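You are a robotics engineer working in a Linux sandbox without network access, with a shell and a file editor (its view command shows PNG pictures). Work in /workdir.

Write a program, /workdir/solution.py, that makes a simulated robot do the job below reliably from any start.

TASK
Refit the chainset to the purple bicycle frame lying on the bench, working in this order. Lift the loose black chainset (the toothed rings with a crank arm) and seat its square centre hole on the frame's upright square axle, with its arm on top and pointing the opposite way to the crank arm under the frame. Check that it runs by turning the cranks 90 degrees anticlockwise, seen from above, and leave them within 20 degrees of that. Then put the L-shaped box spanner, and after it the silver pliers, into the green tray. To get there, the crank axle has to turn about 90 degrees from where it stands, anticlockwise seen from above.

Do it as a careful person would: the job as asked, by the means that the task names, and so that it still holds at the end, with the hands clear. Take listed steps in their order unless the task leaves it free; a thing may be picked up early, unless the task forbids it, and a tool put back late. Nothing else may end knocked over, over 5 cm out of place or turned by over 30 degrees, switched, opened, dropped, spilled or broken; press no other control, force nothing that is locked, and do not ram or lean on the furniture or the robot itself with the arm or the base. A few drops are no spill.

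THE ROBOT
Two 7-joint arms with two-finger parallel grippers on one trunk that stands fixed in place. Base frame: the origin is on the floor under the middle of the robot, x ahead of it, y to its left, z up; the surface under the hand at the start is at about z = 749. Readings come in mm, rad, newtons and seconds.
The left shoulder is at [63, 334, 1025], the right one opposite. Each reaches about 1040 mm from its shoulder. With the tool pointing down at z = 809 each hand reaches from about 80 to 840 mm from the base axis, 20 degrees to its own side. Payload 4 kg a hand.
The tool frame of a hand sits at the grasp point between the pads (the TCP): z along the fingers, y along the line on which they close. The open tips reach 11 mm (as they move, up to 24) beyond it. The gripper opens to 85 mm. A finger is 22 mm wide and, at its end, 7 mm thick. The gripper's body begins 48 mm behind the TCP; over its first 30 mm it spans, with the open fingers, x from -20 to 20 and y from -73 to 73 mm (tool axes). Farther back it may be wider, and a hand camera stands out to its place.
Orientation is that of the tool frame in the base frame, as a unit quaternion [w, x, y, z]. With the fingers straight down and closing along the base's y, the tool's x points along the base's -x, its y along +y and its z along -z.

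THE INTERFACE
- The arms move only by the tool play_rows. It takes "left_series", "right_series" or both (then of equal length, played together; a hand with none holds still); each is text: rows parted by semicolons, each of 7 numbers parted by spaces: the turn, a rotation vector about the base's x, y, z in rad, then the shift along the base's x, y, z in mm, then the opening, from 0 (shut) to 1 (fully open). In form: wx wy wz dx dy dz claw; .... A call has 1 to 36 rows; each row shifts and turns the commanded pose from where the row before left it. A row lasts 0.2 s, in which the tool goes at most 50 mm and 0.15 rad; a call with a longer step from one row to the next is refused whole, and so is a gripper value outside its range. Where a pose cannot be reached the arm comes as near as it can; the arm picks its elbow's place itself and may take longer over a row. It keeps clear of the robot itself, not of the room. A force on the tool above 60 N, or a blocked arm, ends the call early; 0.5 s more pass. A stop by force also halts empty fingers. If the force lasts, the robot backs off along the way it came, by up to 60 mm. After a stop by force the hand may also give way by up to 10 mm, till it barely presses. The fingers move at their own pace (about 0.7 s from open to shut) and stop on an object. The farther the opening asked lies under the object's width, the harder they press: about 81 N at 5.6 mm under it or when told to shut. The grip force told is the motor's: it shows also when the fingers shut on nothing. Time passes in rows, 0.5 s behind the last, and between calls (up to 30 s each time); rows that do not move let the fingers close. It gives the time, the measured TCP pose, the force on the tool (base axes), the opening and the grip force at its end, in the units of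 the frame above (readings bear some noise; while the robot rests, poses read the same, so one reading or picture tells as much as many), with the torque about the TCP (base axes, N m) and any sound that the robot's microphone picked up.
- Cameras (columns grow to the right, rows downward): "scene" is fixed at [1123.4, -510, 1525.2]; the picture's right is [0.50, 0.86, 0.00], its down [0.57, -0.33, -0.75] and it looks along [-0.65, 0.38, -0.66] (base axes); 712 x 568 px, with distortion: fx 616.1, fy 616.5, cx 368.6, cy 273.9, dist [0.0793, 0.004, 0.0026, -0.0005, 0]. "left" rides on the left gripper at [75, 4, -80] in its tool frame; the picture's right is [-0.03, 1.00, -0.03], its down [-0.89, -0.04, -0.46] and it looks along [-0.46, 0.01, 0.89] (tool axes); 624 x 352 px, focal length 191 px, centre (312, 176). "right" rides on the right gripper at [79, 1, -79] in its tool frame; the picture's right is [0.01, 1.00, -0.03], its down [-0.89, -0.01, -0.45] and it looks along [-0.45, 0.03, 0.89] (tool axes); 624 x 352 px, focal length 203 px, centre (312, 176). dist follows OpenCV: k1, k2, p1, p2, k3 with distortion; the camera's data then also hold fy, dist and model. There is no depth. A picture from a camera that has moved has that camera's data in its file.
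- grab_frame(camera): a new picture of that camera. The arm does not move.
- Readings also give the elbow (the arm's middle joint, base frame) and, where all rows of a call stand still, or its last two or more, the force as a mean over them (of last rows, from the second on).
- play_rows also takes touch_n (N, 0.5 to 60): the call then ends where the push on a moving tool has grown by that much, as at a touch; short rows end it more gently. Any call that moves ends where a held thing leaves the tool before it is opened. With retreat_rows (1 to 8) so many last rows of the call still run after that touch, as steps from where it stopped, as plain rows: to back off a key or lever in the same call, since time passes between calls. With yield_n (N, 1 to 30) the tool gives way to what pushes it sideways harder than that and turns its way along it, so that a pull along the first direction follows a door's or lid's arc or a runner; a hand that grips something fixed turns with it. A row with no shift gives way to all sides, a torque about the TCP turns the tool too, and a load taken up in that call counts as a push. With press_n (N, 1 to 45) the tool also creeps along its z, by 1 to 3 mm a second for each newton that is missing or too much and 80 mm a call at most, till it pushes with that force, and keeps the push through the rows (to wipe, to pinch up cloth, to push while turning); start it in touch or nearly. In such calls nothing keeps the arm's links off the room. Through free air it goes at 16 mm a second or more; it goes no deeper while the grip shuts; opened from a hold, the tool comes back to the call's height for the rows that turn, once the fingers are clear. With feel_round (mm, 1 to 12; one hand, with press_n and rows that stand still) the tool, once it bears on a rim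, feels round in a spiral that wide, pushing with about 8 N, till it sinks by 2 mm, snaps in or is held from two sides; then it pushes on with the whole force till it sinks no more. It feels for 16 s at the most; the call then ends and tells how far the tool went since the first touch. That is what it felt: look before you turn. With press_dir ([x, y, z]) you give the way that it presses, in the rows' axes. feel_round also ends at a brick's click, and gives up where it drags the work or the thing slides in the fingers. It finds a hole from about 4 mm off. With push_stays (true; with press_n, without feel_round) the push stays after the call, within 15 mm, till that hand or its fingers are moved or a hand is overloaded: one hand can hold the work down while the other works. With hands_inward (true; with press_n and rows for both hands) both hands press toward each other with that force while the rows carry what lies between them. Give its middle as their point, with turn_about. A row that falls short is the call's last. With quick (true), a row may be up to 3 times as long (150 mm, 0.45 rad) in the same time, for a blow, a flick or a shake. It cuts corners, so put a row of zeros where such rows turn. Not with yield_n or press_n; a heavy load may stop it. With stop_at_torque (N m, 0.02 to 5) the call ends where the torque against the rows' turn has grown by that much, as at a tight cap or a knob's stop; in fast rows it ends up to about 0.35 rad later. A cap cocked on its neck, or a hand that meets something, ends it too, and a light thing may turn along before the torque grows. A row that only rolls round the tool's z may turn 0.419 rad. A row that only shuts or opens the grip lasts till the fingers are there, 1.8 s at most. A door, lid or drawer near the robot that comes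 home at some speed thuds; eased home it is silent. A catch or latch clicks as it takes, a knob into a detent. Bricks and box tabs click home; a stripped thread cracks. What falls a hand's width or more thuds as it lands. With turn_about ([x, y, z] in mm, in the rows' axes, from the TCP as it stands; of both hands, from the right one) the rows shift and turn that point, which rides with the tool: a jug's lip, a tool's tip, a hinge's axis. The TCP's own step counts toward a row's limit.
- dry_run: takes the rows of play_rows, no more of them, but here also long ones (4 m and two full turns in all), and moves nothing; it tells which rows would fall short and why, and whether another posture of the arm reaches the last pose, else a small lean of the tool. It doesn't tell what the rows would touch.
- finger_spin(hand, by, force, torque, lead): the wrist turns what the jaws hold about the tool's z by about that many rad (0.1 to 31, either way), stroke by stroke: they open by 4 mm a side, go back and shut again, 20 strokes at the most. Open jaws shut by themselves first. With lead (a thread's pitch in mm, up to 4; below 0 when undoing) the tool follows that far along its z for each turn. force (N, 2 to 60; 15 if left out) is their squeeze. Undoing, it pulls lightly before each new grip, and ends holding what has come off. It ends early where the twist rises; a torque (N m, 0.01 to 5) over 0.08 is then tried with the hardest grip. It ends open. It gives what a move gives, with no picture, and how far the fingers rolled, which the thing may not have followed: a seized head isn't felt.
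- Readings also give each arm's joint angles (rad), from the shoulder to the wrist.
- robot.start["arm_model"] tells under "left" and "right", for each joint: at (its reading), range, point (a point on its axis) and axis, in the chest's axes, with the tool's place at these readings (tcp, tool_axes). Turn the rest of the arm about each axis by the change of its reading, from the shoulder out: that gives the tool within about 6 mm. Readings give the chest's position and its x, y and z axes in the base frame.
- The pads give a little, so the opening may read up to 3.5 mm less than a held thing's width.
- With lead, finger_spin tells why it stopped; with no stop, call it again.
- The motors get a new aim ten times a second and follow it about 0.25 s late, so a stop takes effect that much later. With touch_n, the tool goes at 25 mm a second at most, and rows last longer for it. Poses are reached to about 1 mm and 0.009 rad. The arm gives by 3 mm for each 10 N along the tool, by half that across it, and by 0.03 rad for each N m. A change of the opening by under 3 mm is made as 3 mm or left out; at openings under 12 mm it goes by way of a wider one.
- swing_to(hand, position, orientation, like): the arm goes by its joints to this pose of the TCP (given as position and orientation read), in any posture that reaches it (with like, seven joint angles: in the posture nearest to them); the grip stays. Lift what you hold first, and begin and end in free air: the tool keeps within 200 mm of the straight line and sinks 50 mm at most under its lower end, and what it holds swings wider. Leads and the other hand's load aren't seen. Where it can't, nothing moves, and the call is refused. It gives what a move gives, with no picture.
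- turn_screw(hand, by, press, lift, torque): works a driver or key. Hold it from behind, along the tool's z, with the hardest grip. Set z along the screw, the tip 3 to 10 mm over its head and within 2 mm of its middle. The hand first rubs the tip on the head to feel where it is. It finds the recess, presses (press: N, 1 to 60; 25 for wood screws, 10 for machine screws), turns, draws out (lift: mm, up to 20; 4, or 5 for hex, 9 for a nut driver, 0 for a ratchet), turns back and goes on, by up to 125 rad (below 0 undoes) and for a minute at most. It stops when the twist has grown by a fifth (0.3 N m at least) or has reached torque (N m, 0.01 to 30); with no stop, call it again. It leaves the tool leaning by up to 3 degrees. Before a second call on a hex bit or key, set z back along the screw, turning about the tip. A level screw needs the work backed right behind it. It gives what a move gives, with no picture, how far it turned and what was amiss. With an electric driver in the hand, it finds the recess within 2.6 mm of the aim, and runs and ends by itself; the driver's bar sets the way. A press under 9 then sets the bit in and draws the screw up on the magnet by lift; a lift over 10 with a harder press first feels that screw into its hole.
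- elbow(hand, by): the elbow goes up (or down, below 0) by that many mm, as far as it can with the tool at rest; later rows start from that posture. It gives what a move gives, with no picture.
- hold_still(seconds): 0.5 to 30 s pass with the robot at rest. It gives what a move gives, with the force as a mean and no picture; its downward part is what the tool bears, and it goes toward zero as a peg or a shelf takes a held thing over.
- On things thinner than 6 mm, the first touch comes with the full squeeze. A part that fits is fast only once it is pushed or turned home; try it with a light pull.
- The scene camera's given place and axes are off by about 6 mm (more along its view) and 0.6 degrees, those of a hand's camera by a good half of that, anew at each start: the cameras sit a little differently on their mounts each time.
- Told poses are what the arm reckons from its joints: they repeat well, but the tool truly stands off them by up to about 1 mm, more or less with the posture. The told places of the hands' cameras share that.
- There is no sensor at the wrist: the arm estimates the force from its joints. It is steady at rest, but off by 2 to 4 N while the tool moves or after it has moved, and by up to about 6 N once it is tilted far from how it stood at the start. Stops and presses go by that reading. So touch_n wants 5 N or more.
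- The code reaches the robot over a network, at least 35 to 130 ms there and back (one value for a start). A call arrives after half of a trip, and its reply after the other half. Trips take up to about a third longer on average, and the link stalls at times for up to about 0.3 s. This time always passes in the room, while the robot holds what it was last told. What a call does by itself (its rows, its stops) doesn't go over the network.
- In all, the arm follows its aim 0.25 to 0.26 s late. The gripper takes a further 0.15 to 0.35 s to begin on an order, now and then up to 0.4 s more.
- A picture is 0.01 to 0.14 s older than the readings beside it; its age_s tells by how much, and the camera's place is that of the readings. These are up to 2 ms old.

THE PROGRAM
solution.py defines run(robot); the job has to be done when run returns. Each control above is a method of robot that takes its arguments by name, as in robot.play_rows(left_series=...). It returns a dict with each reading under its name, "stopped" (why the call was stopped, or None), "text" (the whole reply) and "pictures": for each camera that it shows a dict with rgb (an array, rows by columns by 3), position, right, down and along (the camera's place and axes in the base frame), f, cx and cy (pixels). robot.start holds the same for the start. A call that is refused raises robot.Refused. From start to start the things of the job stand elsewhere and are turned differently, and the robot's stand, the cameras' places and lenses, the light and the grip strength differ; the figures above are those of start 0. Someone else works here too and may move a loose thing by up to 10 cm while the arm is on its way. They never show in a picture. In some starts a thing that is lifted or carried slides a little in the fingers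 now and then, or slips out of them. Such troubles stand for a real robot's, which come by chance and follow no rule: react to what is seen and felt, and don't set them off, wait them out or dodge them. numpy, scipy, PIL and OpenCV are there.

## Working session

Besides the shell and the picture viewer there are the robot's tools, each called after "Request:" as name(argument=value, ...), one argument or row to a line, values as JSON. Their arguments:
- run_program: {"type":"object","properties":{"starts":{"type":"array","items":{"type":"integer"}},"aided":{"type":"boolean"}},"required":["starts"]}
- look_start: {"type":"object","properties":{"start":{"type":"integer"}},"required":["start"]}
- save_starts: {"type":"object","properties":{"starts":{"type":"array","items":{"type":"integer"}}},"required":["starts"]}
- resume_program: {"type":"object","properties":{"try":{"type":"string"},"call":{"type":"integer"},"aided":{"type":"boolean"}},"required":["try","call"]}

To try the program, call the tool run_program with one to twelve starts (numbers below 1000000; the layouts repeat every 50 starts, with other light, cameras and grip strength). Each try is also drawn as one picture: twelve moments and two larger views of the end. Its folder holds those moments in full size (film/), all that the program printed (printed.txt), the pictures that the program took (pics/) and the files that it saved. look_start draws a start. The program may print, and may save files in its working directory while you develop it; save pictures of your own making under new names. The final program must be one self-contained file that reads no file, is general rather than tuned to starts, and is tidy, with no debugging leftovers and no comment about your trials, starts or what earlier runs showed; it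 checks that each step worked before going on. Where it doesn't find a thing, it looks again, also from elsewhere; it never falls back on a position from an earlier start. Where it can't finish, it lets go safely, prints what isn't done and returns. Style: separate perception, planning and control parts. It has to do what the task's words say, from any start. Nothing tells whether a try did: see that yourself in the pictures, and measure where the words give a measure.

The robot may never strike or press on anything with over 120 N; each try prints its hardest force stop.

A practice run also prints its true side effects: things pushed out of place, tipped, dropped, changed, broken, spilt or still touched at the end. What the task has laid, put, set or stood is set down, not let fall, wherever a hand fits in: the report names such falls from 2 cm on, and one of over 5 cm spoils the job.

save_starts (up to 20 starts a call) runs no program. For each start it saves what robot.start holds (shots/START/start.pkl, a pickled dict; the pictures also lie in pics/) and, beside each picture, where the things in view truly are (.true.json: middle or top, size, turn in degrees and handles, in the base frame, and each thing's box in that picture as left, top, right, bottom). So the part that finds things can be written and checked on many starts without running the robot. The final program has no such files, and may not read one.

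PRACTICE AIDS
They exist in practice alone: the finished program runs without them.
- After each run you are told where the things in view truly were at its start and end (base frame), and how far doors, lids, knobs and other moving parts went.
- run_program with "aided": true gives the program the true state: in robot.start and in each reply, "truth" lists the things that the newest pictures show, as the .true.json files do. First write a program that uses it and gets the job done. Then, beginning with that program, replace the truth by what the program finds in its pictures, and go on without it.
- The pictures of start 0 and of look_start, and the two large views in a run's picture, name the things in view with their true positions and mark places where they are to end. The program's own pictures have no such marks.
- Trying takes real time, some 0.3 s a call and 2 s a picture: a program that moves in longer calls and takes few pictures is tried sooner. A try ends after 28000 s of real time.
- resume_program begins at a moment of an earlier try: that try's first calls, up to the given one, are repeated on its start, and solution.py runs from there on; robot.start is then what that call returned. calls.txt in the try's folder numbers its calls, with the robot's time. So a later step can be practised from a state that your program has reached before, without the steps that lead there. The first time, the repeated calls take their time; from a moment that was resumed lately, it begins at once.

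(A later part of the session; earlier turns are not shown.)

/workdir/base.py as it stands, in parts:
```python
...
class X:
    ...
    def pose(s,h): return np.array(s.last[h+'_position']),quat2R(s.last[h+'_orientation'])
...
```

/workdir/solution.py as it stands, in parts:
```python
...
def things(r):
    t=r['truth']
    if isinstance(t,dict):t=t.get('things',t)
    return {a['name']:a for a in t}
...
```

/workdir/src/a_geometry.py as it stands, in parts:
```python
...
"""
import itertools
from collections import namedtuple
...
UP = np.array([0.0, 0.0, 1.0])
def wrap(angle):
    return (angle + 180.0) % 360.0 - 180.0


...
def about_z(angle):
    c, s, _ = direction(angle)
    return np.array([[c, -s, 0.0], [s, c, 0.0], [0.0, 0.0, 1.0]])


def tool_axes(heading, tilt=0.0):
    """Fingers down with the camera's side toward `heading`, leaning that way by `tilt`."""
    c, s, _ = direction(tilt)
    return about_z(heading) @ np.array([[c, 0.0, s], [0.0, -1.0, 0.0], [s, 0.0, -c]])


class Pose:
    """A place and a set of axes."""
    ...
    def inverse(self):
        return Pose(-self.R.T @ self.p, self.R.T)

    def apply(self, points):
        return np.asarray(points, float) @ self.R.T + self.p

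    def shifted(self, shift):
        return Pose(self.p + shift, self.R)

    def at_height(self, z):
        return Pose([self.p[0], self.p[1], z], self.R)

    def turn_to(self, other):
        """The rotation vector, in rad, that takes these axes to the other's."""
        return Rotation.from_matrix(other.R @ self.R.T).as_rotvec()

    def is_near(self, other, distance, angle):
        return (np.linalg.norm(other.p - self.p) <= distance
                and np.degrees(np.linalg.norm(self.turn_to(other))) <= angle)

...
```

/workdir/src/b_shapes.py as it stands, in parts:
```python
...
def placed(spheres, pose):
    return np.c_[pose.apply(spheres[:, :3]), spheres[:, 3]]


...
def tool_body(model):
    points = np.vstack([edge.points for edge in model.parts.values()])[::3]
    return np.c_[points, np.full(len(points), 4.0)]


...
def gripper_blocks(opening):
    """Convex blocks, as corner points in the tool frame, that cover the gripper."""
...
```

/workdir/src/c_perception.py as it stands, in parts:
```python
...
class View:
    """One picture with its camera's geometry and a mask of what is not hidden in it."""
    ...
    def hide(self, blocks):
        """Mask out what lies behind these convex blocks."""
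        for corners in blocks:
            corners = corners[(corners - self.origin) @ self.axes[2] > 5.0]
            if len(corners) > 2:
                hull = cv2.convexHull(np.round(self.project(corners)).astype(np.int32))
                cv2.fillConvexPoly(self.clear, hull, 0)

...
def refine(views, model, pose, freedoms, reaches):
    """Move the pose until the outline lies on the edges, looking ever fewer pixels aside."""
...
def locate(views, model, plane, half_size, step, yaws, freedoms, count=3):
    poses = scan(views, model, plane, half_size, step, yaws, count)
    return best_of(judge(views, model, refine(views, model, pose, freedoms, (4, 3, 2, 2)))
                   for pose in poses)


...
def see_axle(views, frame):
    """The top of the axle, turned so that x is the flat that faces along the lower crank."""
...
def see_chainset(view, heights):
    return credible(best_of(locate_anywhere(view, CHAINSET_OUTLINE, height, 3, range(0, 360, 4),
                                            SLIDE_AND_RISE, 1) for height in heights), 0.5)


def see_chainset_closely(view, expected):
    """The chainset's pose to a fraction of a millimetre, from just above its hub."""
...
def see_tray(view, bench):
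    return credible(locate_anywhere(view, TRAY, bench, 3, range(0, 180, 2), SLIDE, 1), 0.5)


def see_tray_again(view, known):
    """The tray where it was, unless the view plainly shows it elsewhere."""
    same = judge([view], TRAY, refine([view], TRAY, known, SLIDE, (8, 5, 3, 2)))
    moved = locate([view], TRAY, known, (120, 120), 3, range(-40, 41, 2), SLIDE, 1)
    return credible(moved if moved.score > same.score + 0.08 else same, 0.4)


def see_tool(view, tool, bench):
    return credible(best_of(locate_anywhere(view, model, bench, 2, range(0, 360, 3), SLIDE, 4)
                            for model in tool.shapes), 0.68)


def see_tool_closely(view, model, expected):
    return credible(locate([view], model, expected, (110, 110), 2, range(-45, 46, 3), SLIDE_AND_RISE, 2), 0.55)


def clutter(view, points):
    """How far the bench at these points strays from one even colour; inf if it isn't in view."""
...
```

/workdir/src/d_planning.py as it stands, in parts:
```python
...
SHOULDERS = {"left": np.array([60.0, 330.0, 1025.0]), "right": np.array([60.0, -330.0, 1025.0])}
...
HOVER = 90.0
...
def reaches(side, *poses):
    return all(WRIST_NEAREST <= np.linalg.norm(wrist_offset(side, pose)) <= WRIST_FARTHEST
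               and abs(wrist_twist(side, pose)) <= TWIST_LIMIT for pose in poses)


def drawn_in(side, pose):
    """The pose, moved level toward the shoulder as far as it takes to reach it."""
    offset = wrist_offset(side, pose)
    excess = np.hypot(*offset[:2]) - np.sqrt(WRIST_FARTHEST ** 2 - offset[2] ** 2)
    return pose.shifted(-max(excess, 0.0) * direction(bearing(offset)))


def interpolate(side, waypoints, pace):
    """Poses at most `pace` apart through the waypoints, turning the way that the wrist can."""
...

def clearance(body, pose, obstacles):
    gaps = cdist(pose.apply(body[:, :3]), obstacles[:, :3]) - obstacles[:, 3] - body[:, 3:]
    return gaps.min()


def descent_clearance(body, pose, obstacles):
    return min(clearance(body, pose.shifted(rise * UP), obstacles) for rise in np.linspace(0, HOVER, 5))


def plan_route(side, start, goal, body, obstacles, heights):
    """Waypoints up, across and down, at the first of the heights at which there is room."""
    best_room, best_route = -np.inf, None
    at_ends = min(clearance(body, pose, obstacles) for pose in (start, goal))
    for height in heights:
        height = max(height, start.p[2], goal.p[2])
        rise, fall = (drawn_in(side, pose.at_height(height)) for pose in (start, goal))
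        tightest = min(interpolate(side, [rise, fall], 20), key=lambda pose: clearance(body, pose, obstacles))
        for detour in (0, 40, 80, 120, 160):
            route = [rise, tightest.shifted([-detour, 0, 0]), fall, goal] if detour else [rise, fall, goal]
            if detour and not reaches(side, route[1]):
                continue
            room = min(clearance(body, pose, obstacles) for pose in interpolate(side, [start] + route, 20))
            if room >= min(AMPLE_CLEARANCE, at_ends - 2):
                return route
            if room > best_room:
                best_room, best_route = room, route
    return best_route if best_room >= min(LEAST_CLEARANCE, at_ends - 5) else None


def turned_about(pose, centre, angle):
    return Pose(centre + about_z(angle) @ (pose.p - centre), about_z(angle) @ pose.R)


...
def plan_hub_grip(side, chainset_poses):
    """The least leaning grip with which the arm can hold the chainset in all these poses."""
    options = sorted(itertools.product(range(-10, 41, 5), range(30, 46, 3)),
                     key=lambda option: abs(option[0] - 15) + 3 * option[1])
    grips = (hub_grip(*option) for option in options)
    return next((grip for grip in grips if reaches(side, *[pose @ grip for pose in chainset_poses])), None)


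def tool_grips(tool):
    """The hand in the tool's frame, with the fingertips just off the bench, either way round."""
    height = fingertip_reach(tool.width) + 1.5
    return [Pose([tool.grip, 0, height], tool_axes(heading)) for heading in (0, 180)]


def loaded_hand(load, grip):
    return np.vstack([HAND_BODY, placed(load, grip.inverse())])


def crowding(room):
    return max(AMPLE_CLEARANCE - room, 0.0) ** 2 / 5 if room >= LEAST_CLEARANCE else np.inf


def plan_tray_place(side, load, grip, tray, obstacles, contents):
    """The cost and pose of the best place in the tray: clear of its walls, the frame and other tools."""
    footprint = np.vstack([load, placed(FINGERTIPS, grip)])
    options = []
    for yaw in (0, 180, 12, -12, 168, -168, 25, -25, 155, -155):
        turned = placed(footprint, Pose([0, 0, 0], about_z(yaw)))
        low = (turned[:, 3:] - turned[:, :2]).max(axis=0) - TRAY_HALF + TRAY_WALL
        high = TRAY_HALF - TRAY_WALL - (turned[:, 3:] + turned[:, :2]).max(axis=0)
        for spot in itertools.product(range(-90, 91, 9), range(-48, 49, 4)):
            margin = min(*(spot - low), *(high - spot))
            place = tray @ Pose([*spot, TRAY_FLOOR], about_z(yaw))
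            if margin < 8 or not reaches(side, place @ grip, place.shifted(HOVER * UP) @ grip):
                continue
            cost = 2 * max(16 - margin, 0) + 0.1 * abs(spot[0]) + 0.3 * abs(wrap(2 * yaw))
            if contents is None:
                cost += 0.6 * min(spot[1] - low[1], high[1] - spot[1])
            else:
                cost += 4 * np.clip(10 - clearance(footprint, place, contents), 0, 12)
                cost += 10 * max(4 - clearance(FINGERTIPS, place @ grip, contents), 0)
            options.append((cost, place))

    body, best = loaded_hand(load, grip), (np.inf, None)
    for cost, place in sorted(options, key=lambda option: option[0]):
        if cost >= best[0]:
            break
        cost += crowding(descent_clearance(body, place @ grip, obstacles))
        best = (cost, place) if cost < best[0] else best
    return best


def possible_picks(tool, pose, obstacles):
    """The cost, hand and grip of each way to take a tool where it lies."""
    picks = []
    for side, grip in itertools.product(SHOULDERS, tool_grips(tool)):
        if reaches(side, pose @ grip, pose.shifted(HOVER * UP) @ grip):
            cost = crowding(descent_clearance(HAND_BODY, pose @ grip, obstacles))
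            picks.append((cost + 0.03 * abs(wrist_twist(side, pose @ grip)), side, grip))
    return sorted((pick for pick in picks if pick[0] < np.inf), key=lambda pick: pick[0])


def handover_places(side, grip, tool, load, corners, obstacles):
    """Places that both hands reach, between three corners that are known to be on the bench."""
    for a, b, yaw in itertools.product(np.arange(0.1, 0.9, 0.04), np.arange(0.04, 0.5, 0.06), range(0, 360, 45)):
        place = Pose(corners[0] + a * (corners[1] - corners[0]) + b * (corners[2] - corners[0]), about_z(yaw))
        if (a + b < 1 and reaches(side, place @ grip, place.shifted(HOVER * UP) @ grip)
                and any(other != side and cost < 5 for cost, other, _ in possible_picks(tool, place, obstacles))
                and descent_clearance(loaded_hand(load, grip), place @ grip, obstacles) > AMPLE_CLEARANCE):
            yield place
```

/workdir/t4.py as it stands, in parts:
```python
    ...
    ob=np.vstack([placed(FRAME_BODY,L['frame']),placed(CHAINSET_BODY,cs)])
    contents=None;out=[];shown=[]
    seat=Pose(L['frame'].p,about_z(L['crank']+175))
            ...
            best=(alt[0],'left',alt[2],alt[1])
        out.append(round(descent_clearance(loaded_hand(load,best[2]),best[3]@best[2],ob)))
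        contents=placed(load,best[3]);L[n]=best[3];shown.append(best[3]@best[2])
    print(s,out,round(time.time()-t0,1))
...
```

```bash
cd /workdir && python - <<'E'
p='src/d_planning.py';s=open(p).read()
a=s.index('def clearance(');b=s.index('def plan_route')
s=s[:a]+'''def clearance(body, pose, obstacles, rise=0.0):
    """The least gap between two sets of spheres, as the body moves up from the pose by `rise`."""
    centres = pose.apply(body[:, :3])
    above = obstacles[:, 2] - centres[:, 2:]
    distances = np.hypot(cdist(centres[:, :2], obstacles[:, :2]), above - np.clip(above, 0.0, rise))
    return np.min(distances - obstacles[:, 3] - body[:, 3:], initial=np.inf)


def plan_gap(spheres, others):
    """The least gap between two sets of spheres, seen from above."""
    return (cdist(spheres[:, :2], others[:, :2]) - others[:, 3] - spheres[:, 3:]).min()


'''+s[b:]
s=s.replace('range(-10, 41, 5), range(30, 46, 3)','range(-10, 36, 5), range(30, 46, 3)').replace('abs(option[0] - 15) + 3 * option[1]','abs(option[0] - 10) + 3 * option[1]')
a=s.index('def plan_tray_place(');b=s.index('def possible_picks')
s=s[:a]+'''def tray_places(side, load, grip, tray, obstacles):
    """The cost and pose of each place in the tray where this hand can lay what it holds."""
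    obstacles = obstacles[(np.abs(tray.inverse().apply(obstacles[:, :3])[:, :2]) < TRAY_HALF + 90).all(axis=1)]
    body, places = loaded_hand(load, grip), []
    for yaw in (0, 180, 12, -12, 168, -168, 25, -25, 155, -155):
        turned = placed(footprint(load, grip), Pose([0, 0, 0], about_z(yaw)))
        low = (turned[:, 3:] - turned[:, :2]).max(axis=0) - TRAY_HALF + TRAY_WALL
        high = TRAY_HALF - TRAY_WALL - (turned[:, 3:] + turned[:, :2]).max(axis=0)
        for spot in itertools.product(range(-96, 97, 12), range(-45, 46, 5)):
            margin = min(*(spot - low), *(high - spot))
            if margin < 8:
                continue
            place = tray @ Pose([*spot, TRAY_FLOOR], about_z(yaw))
            if reaches_down_to(side, place @ grip):
                cost = (2 * max(16 - margin, 0) + 0.1 * abs(spot[0]) + 0.3 * abs(wrap(2 * yaw))
                        + crowding(clearance(body, place @ grip, obstacles, HOVER)))
                places.append((cost, place))
    return cheapest_first(places)


def plan_tray_place(side, load, grip, tray, obstacles, neighbours):
    """The cost and pose of the best place beside the other tool.

    `neighbours` lists the cost and the spheres of each place where that one lies or may be laid.
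    """
    best = (np.inf, None)
    for own_cost, place in tray_places(side, load, grip, tray, obstacles):
        tool, tips = placed(load, place), placed(FINGERTIPS, place @ grip)
        for other_cost, other in neighbours:
            if own_cost + other_cost >= best[0]:
                break
            cost = (own_cost + other_cost + 5 * np.clip(10 - plan_gap(tool, other), 0, 12)
                    + 10 * max(4 - plan_gap(tips, other), 0))
            best = (cost, place) if cost < best[0] else best
    return best


def places_to_keep_free(tool, tray, obstacles):
    """Where a tool may be laid later, in the form that plan_tray_place takes as neighbours."""
    load = tool_body(tool.shapes[0])
    places = cheapest_first(place for side, grip in itertools.product(SHOULDERS, tool_grips(tool))
                            for place in tray_places(side, load, grip, tray, obstacles))
    return [(cost, placed(load, place)) for cost, place in places[:400]]


'''+s[b:]
s=s.replace('''def crowding(''','''def footprint(load, grip):
    return np.vstack([load, placed(FINGERTIPS, grip)])


def cheapest_first(options):
    return sorted((option for option in options if option[0] < np.inf), key=lambda option: option[0])


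def crowding(''')
s=s.replace('''def drawn_in(''','''def reaches_down_to(side, pose):
    return reaches(side, pose, pose.shifted(HOVER * UP))


def drawn_in(''')
s=s.replace('reaches(side, pose @ grip, pose.shifted(HOVER * UP) @ grip)','reaches_down_to(side, pose @ grip)').replace('reaches(side, place @ grip, place.shifted(HOVER * UP) @ grip)','reaches_down_to(side, place @ grip)')
s=s.replace('descent_clearance(HAND_BODY, pose @ grip, obstacles)','clearance(HAND_BODY, pose @ grip, obstacles, HOVER)').replace('descent_clearance(loaded_hand(load, grip), place @ grip, obstacles)','clearance(loaded_hand(load, grip), place @ grip, obstacles, HOVER)')
s=s.replace('return sorted((pick for pick in picks if pick[0] < np.inf), key=lambda pick: pick[0])','return cheapest_first(picks)')
s+='''def lies_in(tray, sighting):
    inside = (tray.inverse() @ sighting.pose).apply(tool_body(sighting.shape)[:, :3])
    return bool((np.abs(inside[:, :2]) < TRAY_HALF + 2).all())


'''
open(p,'w').write(s)
s=open('t4.py').read()
s=s.replace('contents=None;','contents=places_to_keep_free(SILVER_PLIERS,L["tray"],ob);').replace('contents=placed(load,best[3])','contents=[(0,placed(load,best[3]))]').replace('descent_clearance(loaded_hand(load,best[2]),best[3]@best[2],ob)','clearance(loaded_hand(load,best[2]),best[3]@best[2],ob,HOVER)')
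open('t4.py','w').write(s)
E
python t4.py | sed 's/np.float64//g' | tr -d "[]()',"
```

```text
0 hub 10 30 spanner left 10.0 alt 9 109 pliers right 36.0 alt 1 151 5.2
1 hub 10 30 spanner left 11.0 alt 10 33 pliers right inf alt 1 relay 386 39 2.3
2 hub 20 30 spanner left 10.0 alt 9 44 pliers right inf alt 1 relay 218 61 3.0
3 hub 10 30 spanner right 11.0 alt 9 55 pliers right 8.0 alt 1 61 5.1
4 hub 10 30 spanner left 16.0 alt 12 33 pliers right 129.0 alt 0 relay 136 39 2.5
5 hub 10 30 spanner left 10.0 alt 9 85 pliers right 101.0 alt 1 relay 122 74 5.2
6 hub 10 30 spanner left 187.0 alt 186 23 pliers right inf alt 128 relay 256 27 2.2
7 hub 15 30 spanner left 21.0 alt 20 35 pliers left 3.0 alt 0 58 8.9
8 hub 10 30 spanner left 15.0 alt 9 63 pliers right inf alt 2 relay 284 41 2.6
9 hub 10 30 spanner left 13.0 alt 9 53 pliers right 0.0 alt 0 35 3.8
10 hub 10 30 spanner left 29.0 alt 11 84 pliers right 136.0 alt 0 relay 160 41 3.1
11 hub 10 30 spanner left 11.0 alt 9 34 pliers right 1.0 alt 0 46 3.6
12 hub 10 30 spanner left 13.0 alt 11 31 pliers right inf alt 1 relay 17 77 4.5
13 hub 10 30 spanner left 10.0 alt 9 35 pliers right 4.0 alt 0 95 5.0
14 hub 10 30 spanner right 14.0 alt 13 34 pliers right 9.0 alt 9 36 1.9
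15 hub 10 30 spanner left 10.0 alt 9 82 pliers right 91.0 alt 1 relay 201 82 4.7
16 hub 10 30 spanner left 17.0 alt 13 35 pliers right inf alt 1 relay 327 54 2.9
17 hub 10 30 spanner left 10.0 alt 9 52 pliers right 99.0 alt 1 relay 106 49 4.4
18 hub 10 33 spanner right 26.0 alt 25 38 pliers right 8.0 alt 8 41 1.9
19 hub 10 30 spanner left 99.0 alt 98 31 pliers right inf alt 76 relay 384 27 2.5
20 hub 25 30 spanner left 20.0 alt 16 40 pliers right 119.0 alt 6 relay 99 33 2.5
21 hub 35 33 spanner left 35.0 alt 34 32 pliers right inf alt 14 relay 77 35 2.9
22 hub 10 30 spanner right 51.0 alt 55 34 pliers right 65.0 alt 79 32 1.4
23 hub 10 30 spanner left 16.0 alt 15 38 pliers right 8.0 alt 7 41 1.5
24 hub 20 33 spanner left 17.0 alt 15 31 pliers right inf alt 7 relay 145 46 3.9
25 hub 10 30 spanner left 11.0 alt 10 36 pliers right inf alt 0 relay 119 40 2.2
26 hub 15 30 spanner left 48.0 alt 47 32 pliers right inf alt 14 relay 115 61 5.0
27 hub 10 30 spanner left 43.0 alt 41 40 pliers right inf alt 29 relay 190 26 1.5
28 hub 25 30 spanner right 94.0 alt 102 20 pliers right 32.0 alt 6 41 6.8
29 hub 20 30 spanner right 13.0 alt 9 43 pliers right 97.0 alt 0 relay 314 43 2.6
30 hub 10 30 spanner left 14.0 alt 9 77 pliers right 102.0 alt 1 relay 299 35 2.4
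31 hub 35 33 spanner left 10.0 alt 9 96 pliers right 104.0 alt 1 relay 341 91 4.8
32 hub 10 30 spanner left 10.0 alt 9 74 pliers right inf alt 1 relay 107 50 4.6
33 hub 10 33 spanner left 10.0 alt 9 70 pliers left 8.0 alt 1 115 2.7
34 hub 10 30 spanner left 63.0 alt 62 28 pliers right inf alt 32 relay 295 32 1.5
35 hub 10 30 spanner right 81.0 alt 73 26 pliers right 96.0 alt 7 relay 443 33 3.5
36 hub 25 30 spanner left 18.0 alt 14 37 pliers right inf alt 4 relay 310 55 3.0
37 hub 15 30 spanner left 10.0 alt 9 121 pliers right 242.0 alt 1 relay 357 127 4.4
38 hub 10 30 spanner left 10.0 alt 9 45 pliers right 13.0 alt 1 88 2.6
39 hub 25 30 spanner left 19.0 alt 18 39 pliers right inf alt 17 relay 111 31 2.6
```

View /workdir/v/m.png

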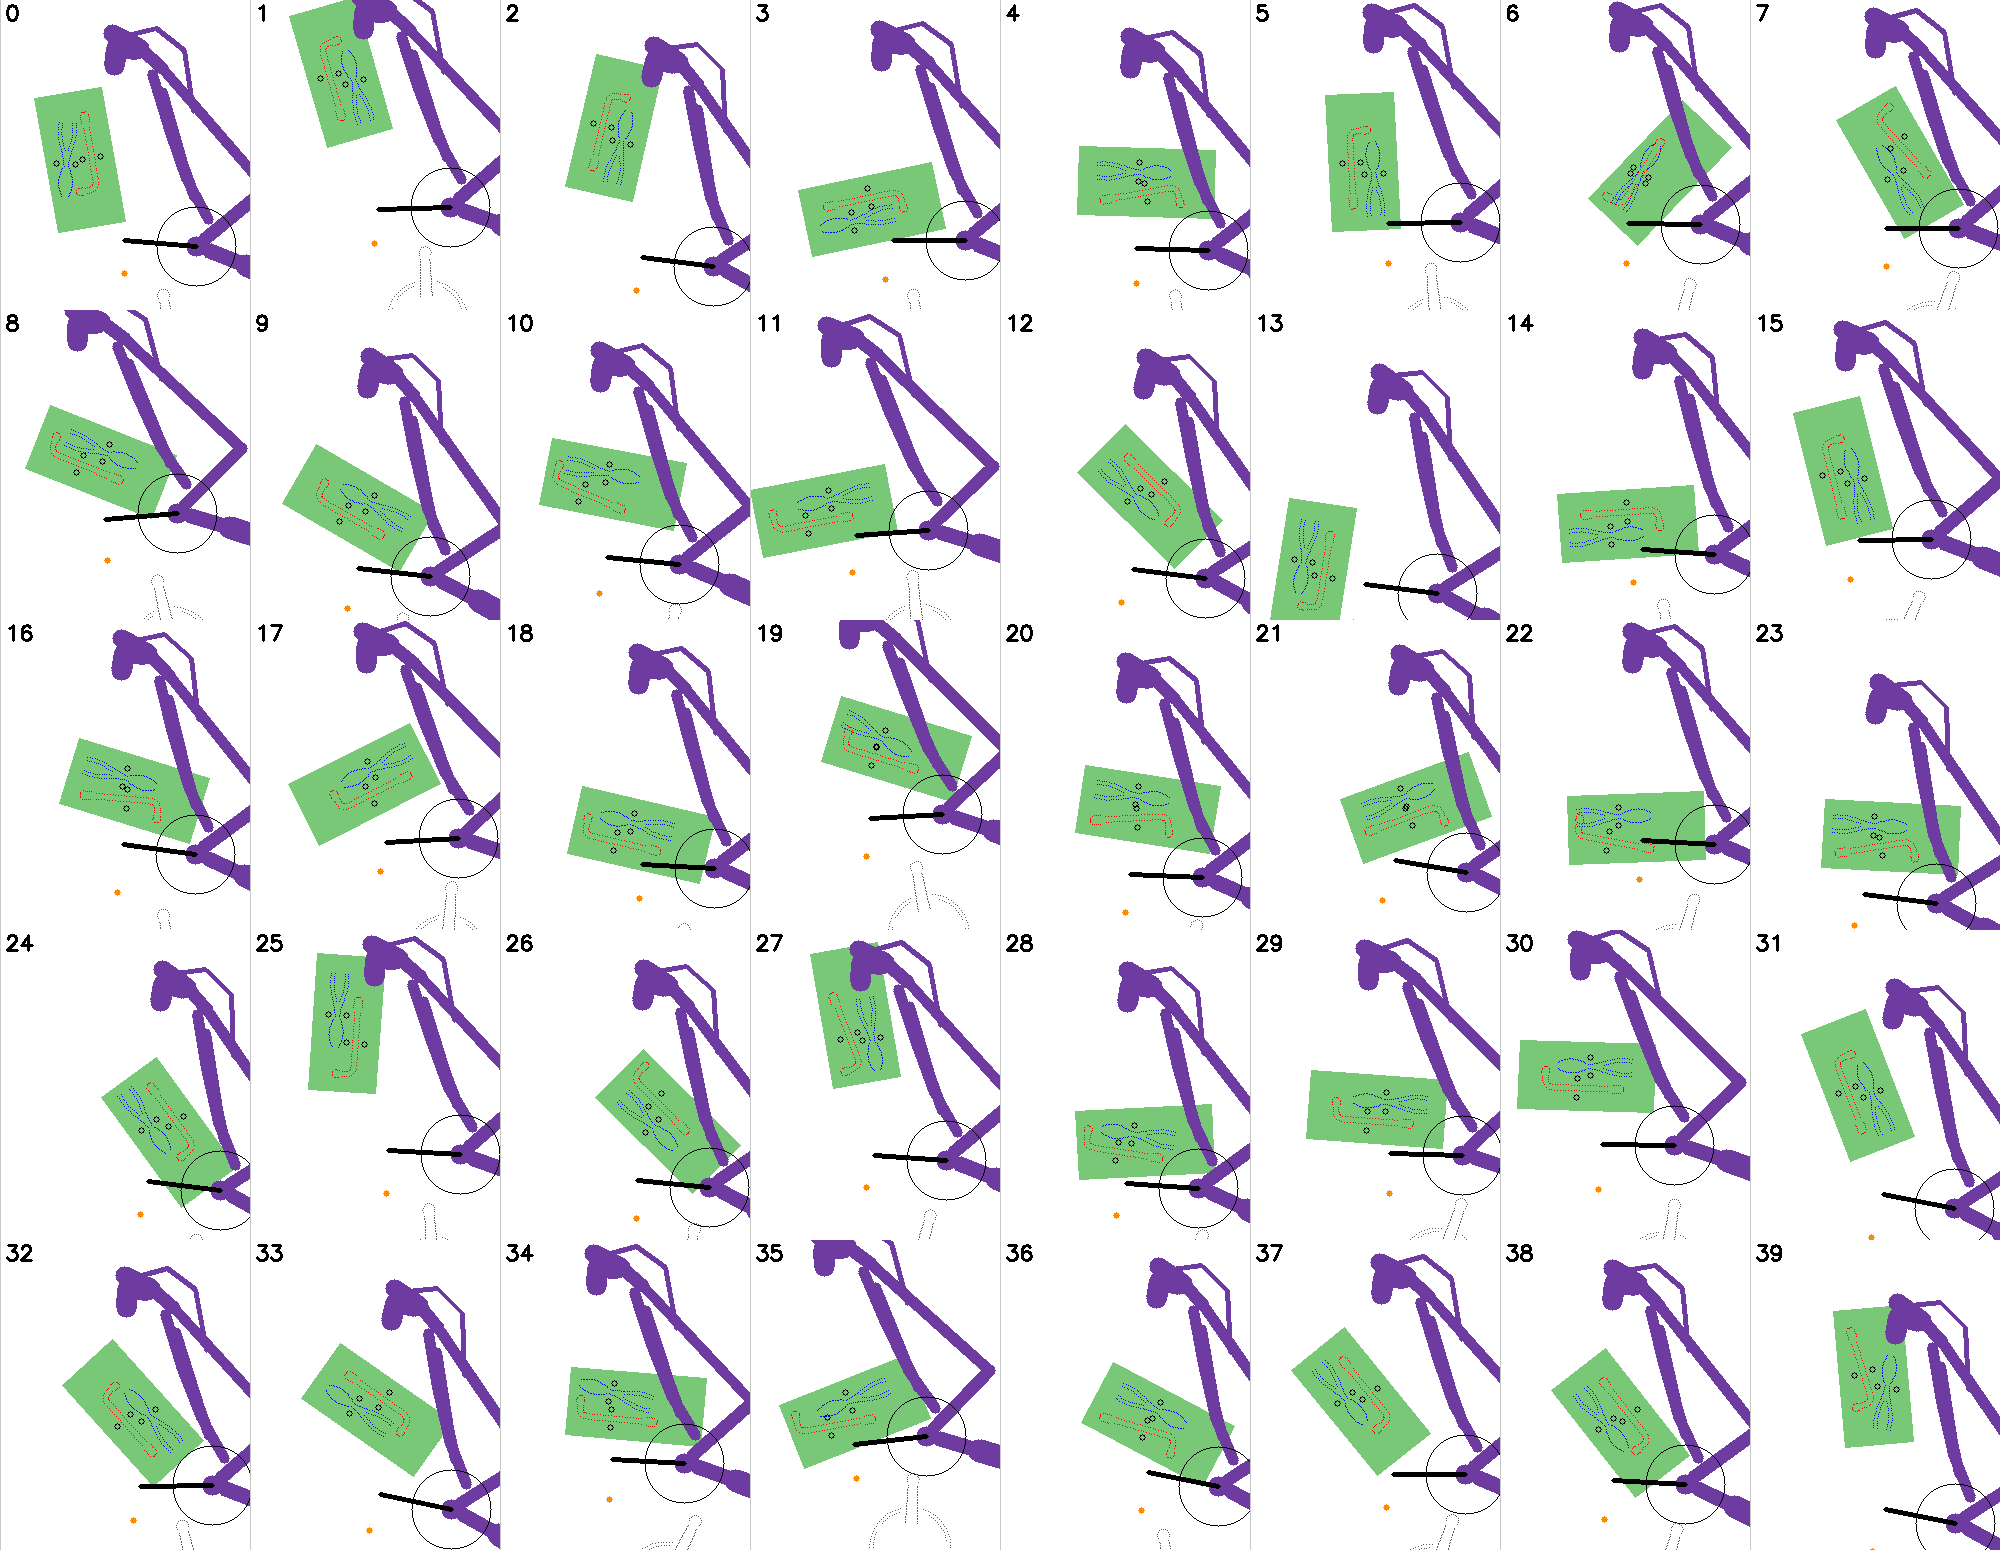

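```bash
cd /workdir && cat > src/e_control.py <<'E'
# ======================================================================================
# Control
# ======================================================================================

FULLY_OPEN = 85.0
ROWS_PER_CALL = 36
STILL = np.zeros(6)


class Setback(Exception):
    """A step did not work out; it may on another try."""


class Hand:
    """One arm with its gripper and camera. Both hands share the dict of latest readings."""

    def __init__(self, robot, side, readings):
        self.robot, self.side, self.readings = robot, side, readings
        self.gap = FULLY_OPEN
        self.camera_error = np.zeros(3)
        self.taken_from = None
        self.sounds = ""

    def reading(self, name):
        return self.readings[f"{self.side}_{name}"]

    @property
    def pose(self):
        w, x, y, z = self.reading("orientation")
        return Pose(self.reading("position"), Rotation.from_quat([x, y, z, w]).as_matrix())

    @property
    def opening(self):
        return self.reading("opening")

    @property
    def is_holding(self):
        return self.gap == 0 and self.opening > 4

    def look(self):
        picture = self.robot.grab_frame(camera=self.side)["pictures"][self.side]
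        view = View(picture, self.pose.R @ self.camera_error)
        view.hide([self.pose.apply(block) for block in gripper_blocks(self.opening)])
        return view

    def play(self, steps, **options):
        """Play steps of (turn, shift); returns why they were stopped, if they were."""
        rows = [" ".join(f"{value:.5f}" for value in (*step, self.gap / FULLY_OPEN)) for step in steps]
        for first in range(0, len(rows), ROWS_PER_CALL):
            series = {f"{self.side}_series": "; ".join(rows[first:first + ROWS_PER_CALL])}
            try:
                reply = self.robot.play_rows(**series, **options)
            except self.robot.Refused as refusal:
                raise Setback(f"a move was refused: {refusal}") from refusal
            self.readings.update(reply)
            self.sounds += str(reply.get("heard", ""))
            if reply["stopped"]:
                return reply["stopped"]
        return None

    def follow(self, poses, **options):
        steps = [np.r_[a.turn_to(b), b.p - a.p] for a, b in zip(poses, poses[1:])]
        return self.play(steps + [STILL], **options)

    def move(self, *waypoints, pace=45.0):
        """Go through free air, and make sure of arriving."""
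        for _ in range(3):
            stop = self.follow(interpolate(self.side, [self.pose, *waypoints], pace))
            if stop:
                raise Setback(f"the {self.side} arm stopped: {stop}")
            waypoints = waypoints[-1:]
            if self.pose.is_near(waypoints[0], 3.5, 1.5) or not self.pose.is_near(waypoints[0], 80, 40):
                break
        if not self.pose.is_near(waypoints[0], 8, 3):
            raise Setback(f"the {self.side} arm fell short of its goal")

    def swing(self, goal, posture):
        """Go to a pose and leave the arm in a posture like the given one."""
        try:
            x, y, z, w = Rotation.from_matrix(goal.R).as_quat().tolist()
            self.readings.update(self.robot.swing_to(hand=self.side, position=goal.p.tolist(),
                                                     orientation=[w, x, y, z], like=list(posture)))
        except self.robot.Refused:
            pass
        if not self.pose.is_near(goal, 8, 3):
            self.move(goal)

    def unwind(self):
        """Roll the wrist to the middle of its range."""
        roll = self.reading("joint angles")[6] * (-1 if self.side == "left" else 1)
        count = int(abs(roll) / 0.35) + 1
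        self.play([np.r_[self.pose.R[:, 2] * roll / count, 0, 0, 0]] * count)

    def rise(self, height, pace=30.0):
        self.move(drawn_in(self.side, self.pose.shifted(height * UP)), pace=pace)

    def touch_down(self, expected, force, beyond=18.0):
        """Go down, slowly near the expected pose, until something is felt; False if nothing is."""
        for threshold in (force, force + 4):
            slow_from = expected.at_height(min(self.pose.p[2], expected.p[2] + 9))
            poses = (interpolate(self.side, [self.pose, slow_from], 4.5)
                     + interpolate(self.side, [slow_from, expected.shifted(-beyond * UP)], 2.0)[1:])
            was_holding = self.is_holding
            if not self.follow(poses, touch_n=threshold):
                return False
            if was_holding and not self.is_holding:
                raise Setback("the load left the fingers on the way down")
            if self.pose.p[2] < expected.p[2] + 8:
                break
        return True

    def press_down(self, force, seconds, **options):
        self.play([STILL] * round(5 * seconds), press_n=force, press_dir=[0, 0, -1], **options)

    def set_gap(self, gap):
        self.gap = gap
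        self.play([STILL] * 2)

    def grasp(self, expected, gap, widths, lift):
        """Feel for the surface beside a thing with the open fingers, lift off it and shut them."""
        self.set_gap(gap)
        if not self.touch_down(expected.shifted(-lift * UP), 6):
            raise Setback("the fingers felt nothing where the thing was seen")
        self.play([np.r_[0, 0, 0, lift * UP]])
        self.set_gap(0)
        if not widths[0] <= self.opening <= widths[1]:
            raise Setback(f"the fingers shut to {self.opening:.0f} mm, which does not fit the thing")

    def release(self):
        """Open just enough, and draw the fingers up and away."""
        self.taken_from = None
        if self.gap == 0:
            self.set_gap(min(self.opening + 16, FULLY_OPEN))
        self.rise(HOVER)
        self.set_gap(FULLY_OPEN)


E
cat > src/f_job.py <<'E'
# ======================================================================================
# The job
# ======================================================================================

TRIES = 6
QUARTER_TURN = 92.0
CARRY_LOW, CARRY_HIGH = 115.0, 290.0
HANDOVER_COST = 40.0


def station(side, x, y, z, heading, tilt):
    return side, Pose([x, y, z], tool_axes(heading, tilt))


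# Where the hands wait, and the places from which they look for things.
REST = dict([station("left", 500, 560, 1150, 0, 0), station("right", 500, -560, 1150, 0, 0)])
REST_POSTURES = {"left": (-0.45, 0.45, 0.0, 1.0, 0.0, 1.7, 0.45), "right": (-0.45, 0.45, 0.0, 1.0, 0.0, 1.7, 0.45)}
FRAME_STATIONS = [station("left", 600, 240, 1130, -90, 27), station("left", 620, 100, 1120, -40, 27),
                  station("left", 620, 300, 1120, 0, 27)]
CHAINSET_STATIONS = [station("left", 570, -60, 1100, -75, 27), station("left", 560, 40, 1130, -20, 20),
                     station("right", 600, -300, 1120, 0, 20), station("right", 480, -250, 1120, 0, 0)]
TRAY_STATIONS = [("left", REST["left"]), station("left", 540, 280, 1150, 0, 0),
                 station("left", 450, 200, 1150, -70, 0), station("left", 450, 450, 1150, 80, 0)]
TOOL_STATIONS = [("right", REST["right"]), station("left", 500, 150, 1120, 0, 0),
                 station("right", 450, -250, 1060, 0, 0), station("right", 620, -400, 1080, 0, 20),
                 station("right", 400, -600, 1060, -90, 0), station("right", 450, -100, 1080, 90, 0),
                 station("left", 420, 420, 1080, 90, 0), station("left", 620, 100, 1120, -20, 20)]


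class Job:
    """The steps of the task, and what is known so far about where things are."""

    def __init__(self, robot):
        readings = dict(robot.start)
        self.hands = {side: Hand(robot, side, readings) for side in SHOULDERS}
        self.fitter = self.hands["left"]
        self.bench = BENCH_GUESS
        self.frame = self.seat = self.cranks = self.tray = None
        self.first_yaw = None
        self.stowed = {}

    # ---- Getting about

    def obstacles(self):
        parts = [np.empty((0, 4))]
        if self.frame:
            parts.append(placed(FRAME_BODY, self.frame))
        if self.seat:
            parts.append(placed(LOWER_CRANK_BODY, (self.cranks or self.seat) @ HALF_TURN))
        if self.cranks:
            parts.append(placed(CHAINSET_BODY, self.cranks))
        return np.vstack(parts)

    def travel(self, hand, goal, body=None):
        """Take a hand to a pose round the obstacles, once the other one is out of its way."""
        for other in self.hands.values():
            if other is not hand and goal is not REST[hand.side]:
                self.travel(other, REST[other.side])
        if goal is REST[hand.side] and hand.pose.is_near(goal, 8, 3):
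            return
        heights = [CARRY_HIGH] if body is None and not hand.pose.is_near(goal, 150, 180) else [CARRY_LOW, CARRY_HIGH]
        route = plan_route(hand.side, hand.pose, goal, HAND_BODY if body is None else body,
                           self.obstacles(), self.bench + np.array(heights))
        if route is None:
            raise Setback("there is no clear way for the hand")
        hand.move(*route, pace=45.0 if body is None else 30.0)

    def search(self, name, stations, see):
        """Look from one station after another until the thing is seen."""
        for side, pose in stations:
            self.travel(self.hands[side], pose)
            sighting = see(self.hands[side].look())
            if sighting:
                return sighting
        raise Setback(f"the {name} is nowhere to be seen")

    def let_go(self):
        """Put back whatever is held, and lift the open hands clear."""
        for hand in self.hands.values():
            with contextlib.suppress(Setback):
                if hand.is_holding and hand.taken_from:
                    above = hand.taken_from.shifted(40 * UP)
                    hand.move(*[drawn_in(hand.side, pose.at_height(self.bench + CARRY_HIGH))
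                                for pose in (hand.pose, above)], above, pace=25.0)
                    hand.touch_down(hand.taken_from, 12)
            with contextlib.suppress(Setback):
                if hand.gap < FULLY_OPEN:
                    hand.release()

    def get_ready(self):
        for side in ("right", "left"):
            self.hands[side].unwind()
        self.hands["right"].swing(REST["right"], REST_POSTURES["right"])

    def withdraw(self):
        for side, hand in self.hands.items():
            self.travel(hand, REST[side])

    # ---- The chainset

    def measure_axle(self, axes):
        """Find the axle with the hand held as it will be for seating, and true up the camera."""
        hand, views = self.fitter, []
        for offset in ((-60, 20, 55), (0, 20, 90), (0, 0, 50)):
            self.travel(hand, drawn_in(hand.side, Pose(self.frame.p + offset, axes)))
            views.append(hand.look())
        axle = see_axle(views, self.frame)
        if not axle:
            self.frame = None
            raise Setback("the axle is not where the frame was seen")

        # An error in the camera's place turns with the hand, while the axle stays put.
        first_hand, first = hand.pose, refine(views[-1:], AXLE, axle.pose, (0, 1), (2, 1.5))
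        hand.move(turned_about(first_hand, first.p, 90))
        second = locate([hand.look()], AXLE, first, (16, 16), 0.7, [0], (0, 1), 1)
        shift = np.zeros(3)
        if second.score > 0.45:
            shift[:2] = np.linalg.solve((np.eye(3) - about_z(90))[:2, :2], (second.pose.p - first.p)[:2])
        hand.camera_error += first_hand.R.T @ shift
        self.seat = first.shifted(shift) @ HALF_TURN
        self.frame = Pose(self.seat.p, self.frame.R)
        self.bench = self.seat.p[2] - AXLE_HEIGHT
        if self.first_yaw is None:
            self.first_yaw = self.seat.yaw

    def find_chainset(self):
        heights = self.bench + HUB_DEPTH + np.array([0, 16, 32, 48, 64])
        return self.search("chainset", CHAINSET_STATIONS, lambda view: see_chainset(view, heights)).pose

    def choose_hub_grip(self, chainset):
        seat = self.seat or self.frame @ Pose([0, 0, 0], about_z(85))
        poses = [chainset, seat, turned_about(seat, seat.p, QUARTER_TURN)]
        grip = plan_hub_grip(self.fitter.side, [pose.shifted(60 * UP) for pose in poses])
        if grip is None:
            raise Setback("the chainset is out of reach")
        return grip

    def grasp_hub(self, chainset, grip):
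        """Take a last look from just above the hub, and take hold of it."""
        hand = self.fitter
        self.travel(hand, chainset.shifted(45 * UP) @ grip)
        seen = see_chainset_closely(hand.look(), chainset)
        if not seen or not seen.pose.is_near(chainset, 25, 25):
            raise Setback("the chainset is no longer where it was seen")
        hand.move(seen.pose.shifted(22 * UP) @ grip)
        hand.grasp(seen.pose @ grip, HUB_WIDTH + 17, (HUB_WIDTH - 3, HUB_WIDTH + 3), 2.5)
        return seen.pose

    def held_chainset(self, grip):
        """Where the chainset in the hand is, by the camera."""
        hand = self.fitter
        seen = hand.is_holding and see_chainset_closely(hand.look(), hand.pose @ grip.inverse())
        if not seen:
            raise Setback("the chainset is no longer in the fingers as it was taken")
        return seen.pose

    def lower_onto_axle(self, grip, feel):
        """Line the hole up with the axle by eye and slide it down; returns the grip as it is now."""
        hand = self.fitter
        for height in (58, 48, 40):
            hand.move(self.seat.shifted(height * UP) @ grip, pace=12.0)
            grip = self.held_chainset(grip).inverse() @ hand.pose
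        hand.follow([hand.pose, self.seat.shifted(36 * UP) @ grip])
        hand.touch_down(self.seat.shifted(2 * UP) @ grip, 8, beyond=8)
        if feel and not self.is_on_axle(hand.pose @ grip.inverse(), 24):
            hand.press_down(15, 2, feel_round=4)
        return grip

    def is_on_axle(self, chainset, proud):
        offset = chainset.p - self.seat.p
        return np.hypot(*offset[:2]) < 5 and -5 < offset[2] < proud and chainset.slope < 5

    def fit_chainset(self):
        hand = self.fitter
        self.frame = self.frame or self.search("frame", FRAME_STATIONS, see_frame).pose
        chainset = self.find_chainset()
        grip = self.choose_hub_grip(chainset)
        self.measure_axle(((self.seat or self.frame @ Pose([0, 0, 0], about_z(85))) @ grip).R)
        self.grasp_hub(chainset, grip)
        hand.taken_from = hand.pose

        above = self.seat.shifted(62 * UP) @ grip
        hand.move(hand.pose.shifted(10 * UP), hand.pose.shifted(50 * UP),
                  drawn_in(hand.side, hand.pose.at_height(above.p[2])), above, pace=25.0)
        for attempt in range(3):
            grip = self.lower_onto_axle(grip, feel=attempt > 0)
            if self.is_on_axle(hand.pose @ grip.inverse(), 24):
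                hand.sounds = ""
                hand.press_down(40, 3)
                hand.press_down(6, 2)
                chainset = self.held_chainset(grip)
                print("seated", hand.sounds, chainset.p - self.seat.p)
                if self.is_on_axle(chainset, 4):
                    self.cranks, hand.taken_from = Pose(self.seat.p, about_z(chainset.yaw)), None
                    return
            hand.rise(self.seat.p[2] + 58 - (hand.pose @ grip.inverse()).p[2], pace=8.0)
        raise Setback("the chainset does not go down onto the axle")

    def turn_cranks(self):
        hand = self.fitter
        angle = wrap(self.first_yaw + QUARTER_TURN - self.cranks.yaw)
        turned = turned_about(self.cranks, self.seat.p, angle)
        if not hand.is_holding:
            grip = plan_hub_grip(hand.side, [self.cranks.shifted(45 * UP), turned.shifted(45 * UP)])
            if grip is None:
                raise Setback("the cranks are out of reach")
            self.grasp_hub(self.cranks, grip)
        start = hand.pose
        hand.follow([turned_about(start, self.seat.p, part * angle) for part in np.linspace(0, 1, 25)])
        self.cranks = turned_about(self.cranks, self.seat.p, wrap(hand.pose.yaw - start.yaw))
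        hand.release()
        seen = see_chainset_closely(hand.look(), self.cranks)
        if not seen or not self.is_on_axle(seen.pose, 6):
            raise Setback("the chainset is not seen on the axle after the turn")
        self.cranks = Pose(self.seat.p, about_z(seen.pose.yaw))
        print("turned", wrap(self.cranks.yaw - self.first_yaw), seen.pose.p - self.seat.p)
        if abs(wrap(self.cranks.yaw - turned.yaw)) > 8:
            raise Setback("the cranks did not follow the hand all the way")

    # ---- The tools

    def neighbours(self, tool):
        """Where the other tool lies in the tray or, if it isn't there yet, where it may go."""
        other = SILVER_PLIERS if tool is BOX_SPANNER else BOX_SPANNER
        if other.name in self.stowed:
            return [(0.0, placed(self.stowed[other.name], self.tray))]
        return places_to_keep_free(other, self.tray, self.obstacles())

    def plan_transfer(self, tool, sighting):
        """Choose the hand, the grip and the place; no place means that the other hand takes over."""
        load, obstacles, neighbours = tool_body(sighting.shape), self.obstacles(), self.neighbours(tool)
        picks = possible_picks(tool, sighting.pose, obstacles)
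        if not picks:
            raise Setback(f"no hand can get at the {tool.name}")
        options = []
        for side, grip in itertools.product(SHOULDERS, tool_grips(tool)):
            cost, place = plan_tray_place(side, load, grip, self.tray, obstacles, neighbours)
            options += [(cost + pick_cost, side, grip, place) for pick_cost, picker, pick in picks
                        if picker == side and pick.is_near(grip, 1, 1)]
            options += [(cost + pick_cost + HANDOVER_COST, picker, pick, None)
                        for pick_cost, picker, pick in picks if picker != side]
        if not cheapest_first(options):
            raise Setback("no hand can get into the tray")
        return cheapest_first(options)[0][1:]

    def plan_handover(self, tool, sighting, side, grip):
        """The barest patch of bench that both hands reach."""
        hand, load = self.hands[side], tool_body(sighting.shape)
        corners = [pose.at_height(self.bench).p for pose in (sighting.pose, self.tray, self.frame)]
        places = list(handover_places(side, grip, tool, load, corners, self.obstacles()))
        if not places:
            raise Setback("there is no place that both hands reach")
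        middle = np.mean([place.p for place in places], axis=0)
        self.travel(hand, drawn_in(side, Pose(middle + [0, 0, 320], tool_axes(0))))
        view = hand.look()
        patch = np.array([(x, y, 0) for x in range(-140, 81, 4) for y in range(-48, 49, 4)])
        return min(places, key=lambda place: clutter(view, place.apply(patch)))

    def take_tool(self, tool, sighting, hand, grip):
        """Take a last look from just above the tool, follow it if it has been moved, and lift it."""
        for _ in range(3):
            if not reaches_down_to(hand.side, sighting.pose @ grip):
                break
            self.travel(hand, sighting.pose.shifted(60 * UP) @ grip)
            expected, sighting = sighting, see_tool_closely(hand.look(), sighting.shape, sighting.pose)
            if not sighting:
                break
            if sighting.pose.is_near(expected.pose, 25, 12):
                hand.move(sighting.pose.shifted(35 * UP) @ grip)
                hand.grasp(sighting.pose @ grip, tool.width + 24, (6, tool.width + 14), 3.5)
                hand.taken_from = hand.pose
                return
        raise Setback(f"the {tool.name} is no longer where it was seen")

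    def lay_down(self, hand, grip, place):
        touched = hand.touch_down(place @ grip, 8)
        if not touched or hand.pose.p[2] > (place @ grip).p[2] + TRAY_HEIGHT - 8:
            raise Setback("the tool did not come down where it should")
        hand.release()

    def transfer(self, tool, sighting):
        """Move a tool into the tray, or to where the other hand can; returns how it lies there."""
        side, grip, place = self.plan_transfer(tool, sighting)
        hand, load, into_tray = self.hands[side], tool_body(sighting.shape), place is not None
        place = place or self.plan_handover(tool, sighting, side, grip)
        self.take_tool(tool, sighting, hand, grip)
        self.travel(hand, place.shifted(HOVER * UP) @ grip, loaded_hand(load, grip))
        if into_tray:
            tray = see_tray_again(hand.look(), self.tray)
            if not tray or not tray.pose.is_near(self.tray, 20, 6):
                raise Setback("the tray is no longer where it was seen")
            place, self.tray = tray.pose @ self.tray.inverse() @ place, tray.pose
        hand.move(place.shifted(55 * UP) @ grip, pace=20.0)
        self.lay_down(hand, grip, place)
        return see_tool_closely(hand.look(), sighting.shape, place)

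    def stow(self, tool):
        self.tray = self.search("tray", TRAY_STATIONS, lambda view: see_tray(view, self.bench)).pose
        sighting = None
        for _ in range(4):
            sighting = sighting or self.search(tool.name, TOOL_STATIONS, lambda view: see_tool(view, tool, self.bench))
            if lies_in(self.tray, sighting):
                self.stowed[tool.name] = placed(tool_body(sighting.shape), self.tray.inverse() @ sighting.pose)
                return
            sighting = self.transfer(tool, sighting)
        raise Setback(f"the {tool.name} does not stay in the tray")

    # ---- The whole

    def carry_out(self, step):
        for _ in range(TRIES):
            try:
                step()
                return True
            except Setback as setback:
                print(f"Setback: {setback}")
                self.let_go()
        return False


def run(robot):
    job = Job(robot)
    steps = [("getting the arms ready", job.get_ready),
             ("seating the chainset", job.fit_chainset),
             ("turning the cranks", job.turn_cranks),
             ("putting the box spanner into the tray", lambda: job.stow(BOX_SPANNER)),
             ("putting the pliers into the tray", lambda: job.stow(SILVER_PLIERS))]
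    while steps and job.carry_out(steps[0][1]):
        print(f"Done: {steps.pop(0)[0]}")
    for name, _ in steps:
        print(f"NOT done: {name}")
    job.carry_out(job.withdraw)
E
python - <<'E'
p='/workdir/src/a_geometry.py';s=open(p).read()
s=s.replace('import itertools','import contextlib\nimport itertools')
s=s.rstrip()+'\n\n\nHALF_TURN = Pose([0.0, 0.0, 0.0], about_z(180))\n\n\n'
open(p,'w').write(s)
E
cat > src/z_dev.py <<'E'


# ---------------------------------------------------------------- development wrapper
import pickle as _pk, time as _tm, traceback as _tb, builtins as _bi
_LOG=[];_REC=[]
def _fmt(v):
    if isinstance(v,Sighting): return '%s s=%.2f'%(_fmt(v.pose),v.score)
    if isinstance(v,Pose): return '(%.1f %.1f %.1f y%.1f t%.1f)'%(*v.p,v.yaw,v.slope)
    if isinstance(v,(tuple,list)): return '['+' '.join(_fmt(x) for x in v)+']'
    if isinstance(v,float): return '%.2f'%v
    return str(v)
def print(*a):
    _LOG.append('PRINT '+' '.join(map(str,a)));_bi.print(*a)
class _Spy:
    def __init__(s,r): s.r=r;s.start=r.start;s.Refused=r.Refused;s.n=0;s.keep('start',{},r.start)
    def keep(s,name,k,r):
        d=dict(r);d['pictures']={c:{a:b for a,b in p.items() if a!='rgb'} for c,p in r.get('pictures',{}).items()}
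        _REC.append((s.n,name,k,d))
    def __getattr__(s,name):
        def f(**k):
            s.n+=1
            try: r=getattr(s.r,name)(**k)
            except s.r.Refused as e:
                _LOG.append(f'{s.n} {name} REFUSED {e}');_REC.append((s.n,name,k,str(e)));raise
            s.keep(name,k,r)
            h=k.get('hand') or ('left' if 'left_series' in k else 'right' if 'right_series' in k else None)
            if h and h+'_position' in r:
                w,x,y,z=r[h+'_orientation'];P=Pose(r[h+'_position'],Rotation.from_quat([x,y,z,w]).as_matrix())
                o={a:b for a,b in k.items() if a in('touch_n','press_n','feel_round')}
                _LOG.append('%d t%.0f %s %s n%d %s %s op%.1f F%s q%s %s %s'%(s.n,r['time_s'],name[:5],h[0],k.get(h+'_series','').count(';')+1,o or '',_fmt(P),r[h+'_opening'],r[h+'_contact_force'],np.degrees(r[h+'_joint angles']).round().astype(int).tolist(),(r['stopped'] or '')[:45],r.get('heard','')))
            else: _LOG.append(f'{s.n} {name} {k}')
            return r
        return f
def _trace(name):
    g=globals()[name]
    def f(*a,**k):
        t=_tm.process_time();r=g(*a,**k);_LOG.append('    %s -> %s  %.1fs'%(name,_fmt(r),_tm.process_time()-t));return r
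    globals()[name]=f
for _n in [n for n in list(globals()) if n.startswith('see_')]+['plan_hub_grip','plan_tray_place']: _trace(_n)
_cred=credible
def credible(s,l):
    if s.score<l:_LOG.append('    rejected '+_fmt(s))
    return _cred(s,l)
_run=run
def run(robot):
    np.set_printoptions(precision=1,suppress=True)
    spy=_Spy(robot)
    try: _run(spy)
    except Exception: print(_tb.format_exc())
    open('log.txt','w').write('\n'.join(_LOG)+'\n');_pk.dump(_REC,open('rec.pkl','wb'))
E
cat > mk.sh <<'E'
#!/bin/bash
cd /workdir
python - "$1" <<'P'
import glob,sys
parts=[open(f).read().strip('\n') for f in sorted(glob.glob('src/[a-f]_*.py'))]
s='\n\n\n'.join(parts)+'\n'
if sys.argv[1]!='final': s+=open('src/z_dev.py').read()
open('solution.py','w').write(s)
P
python -c "import solution" && wc -l solution.py
E
chmod +x mk.sh; ./mk.sh
```

```text
1288 solution.py
```

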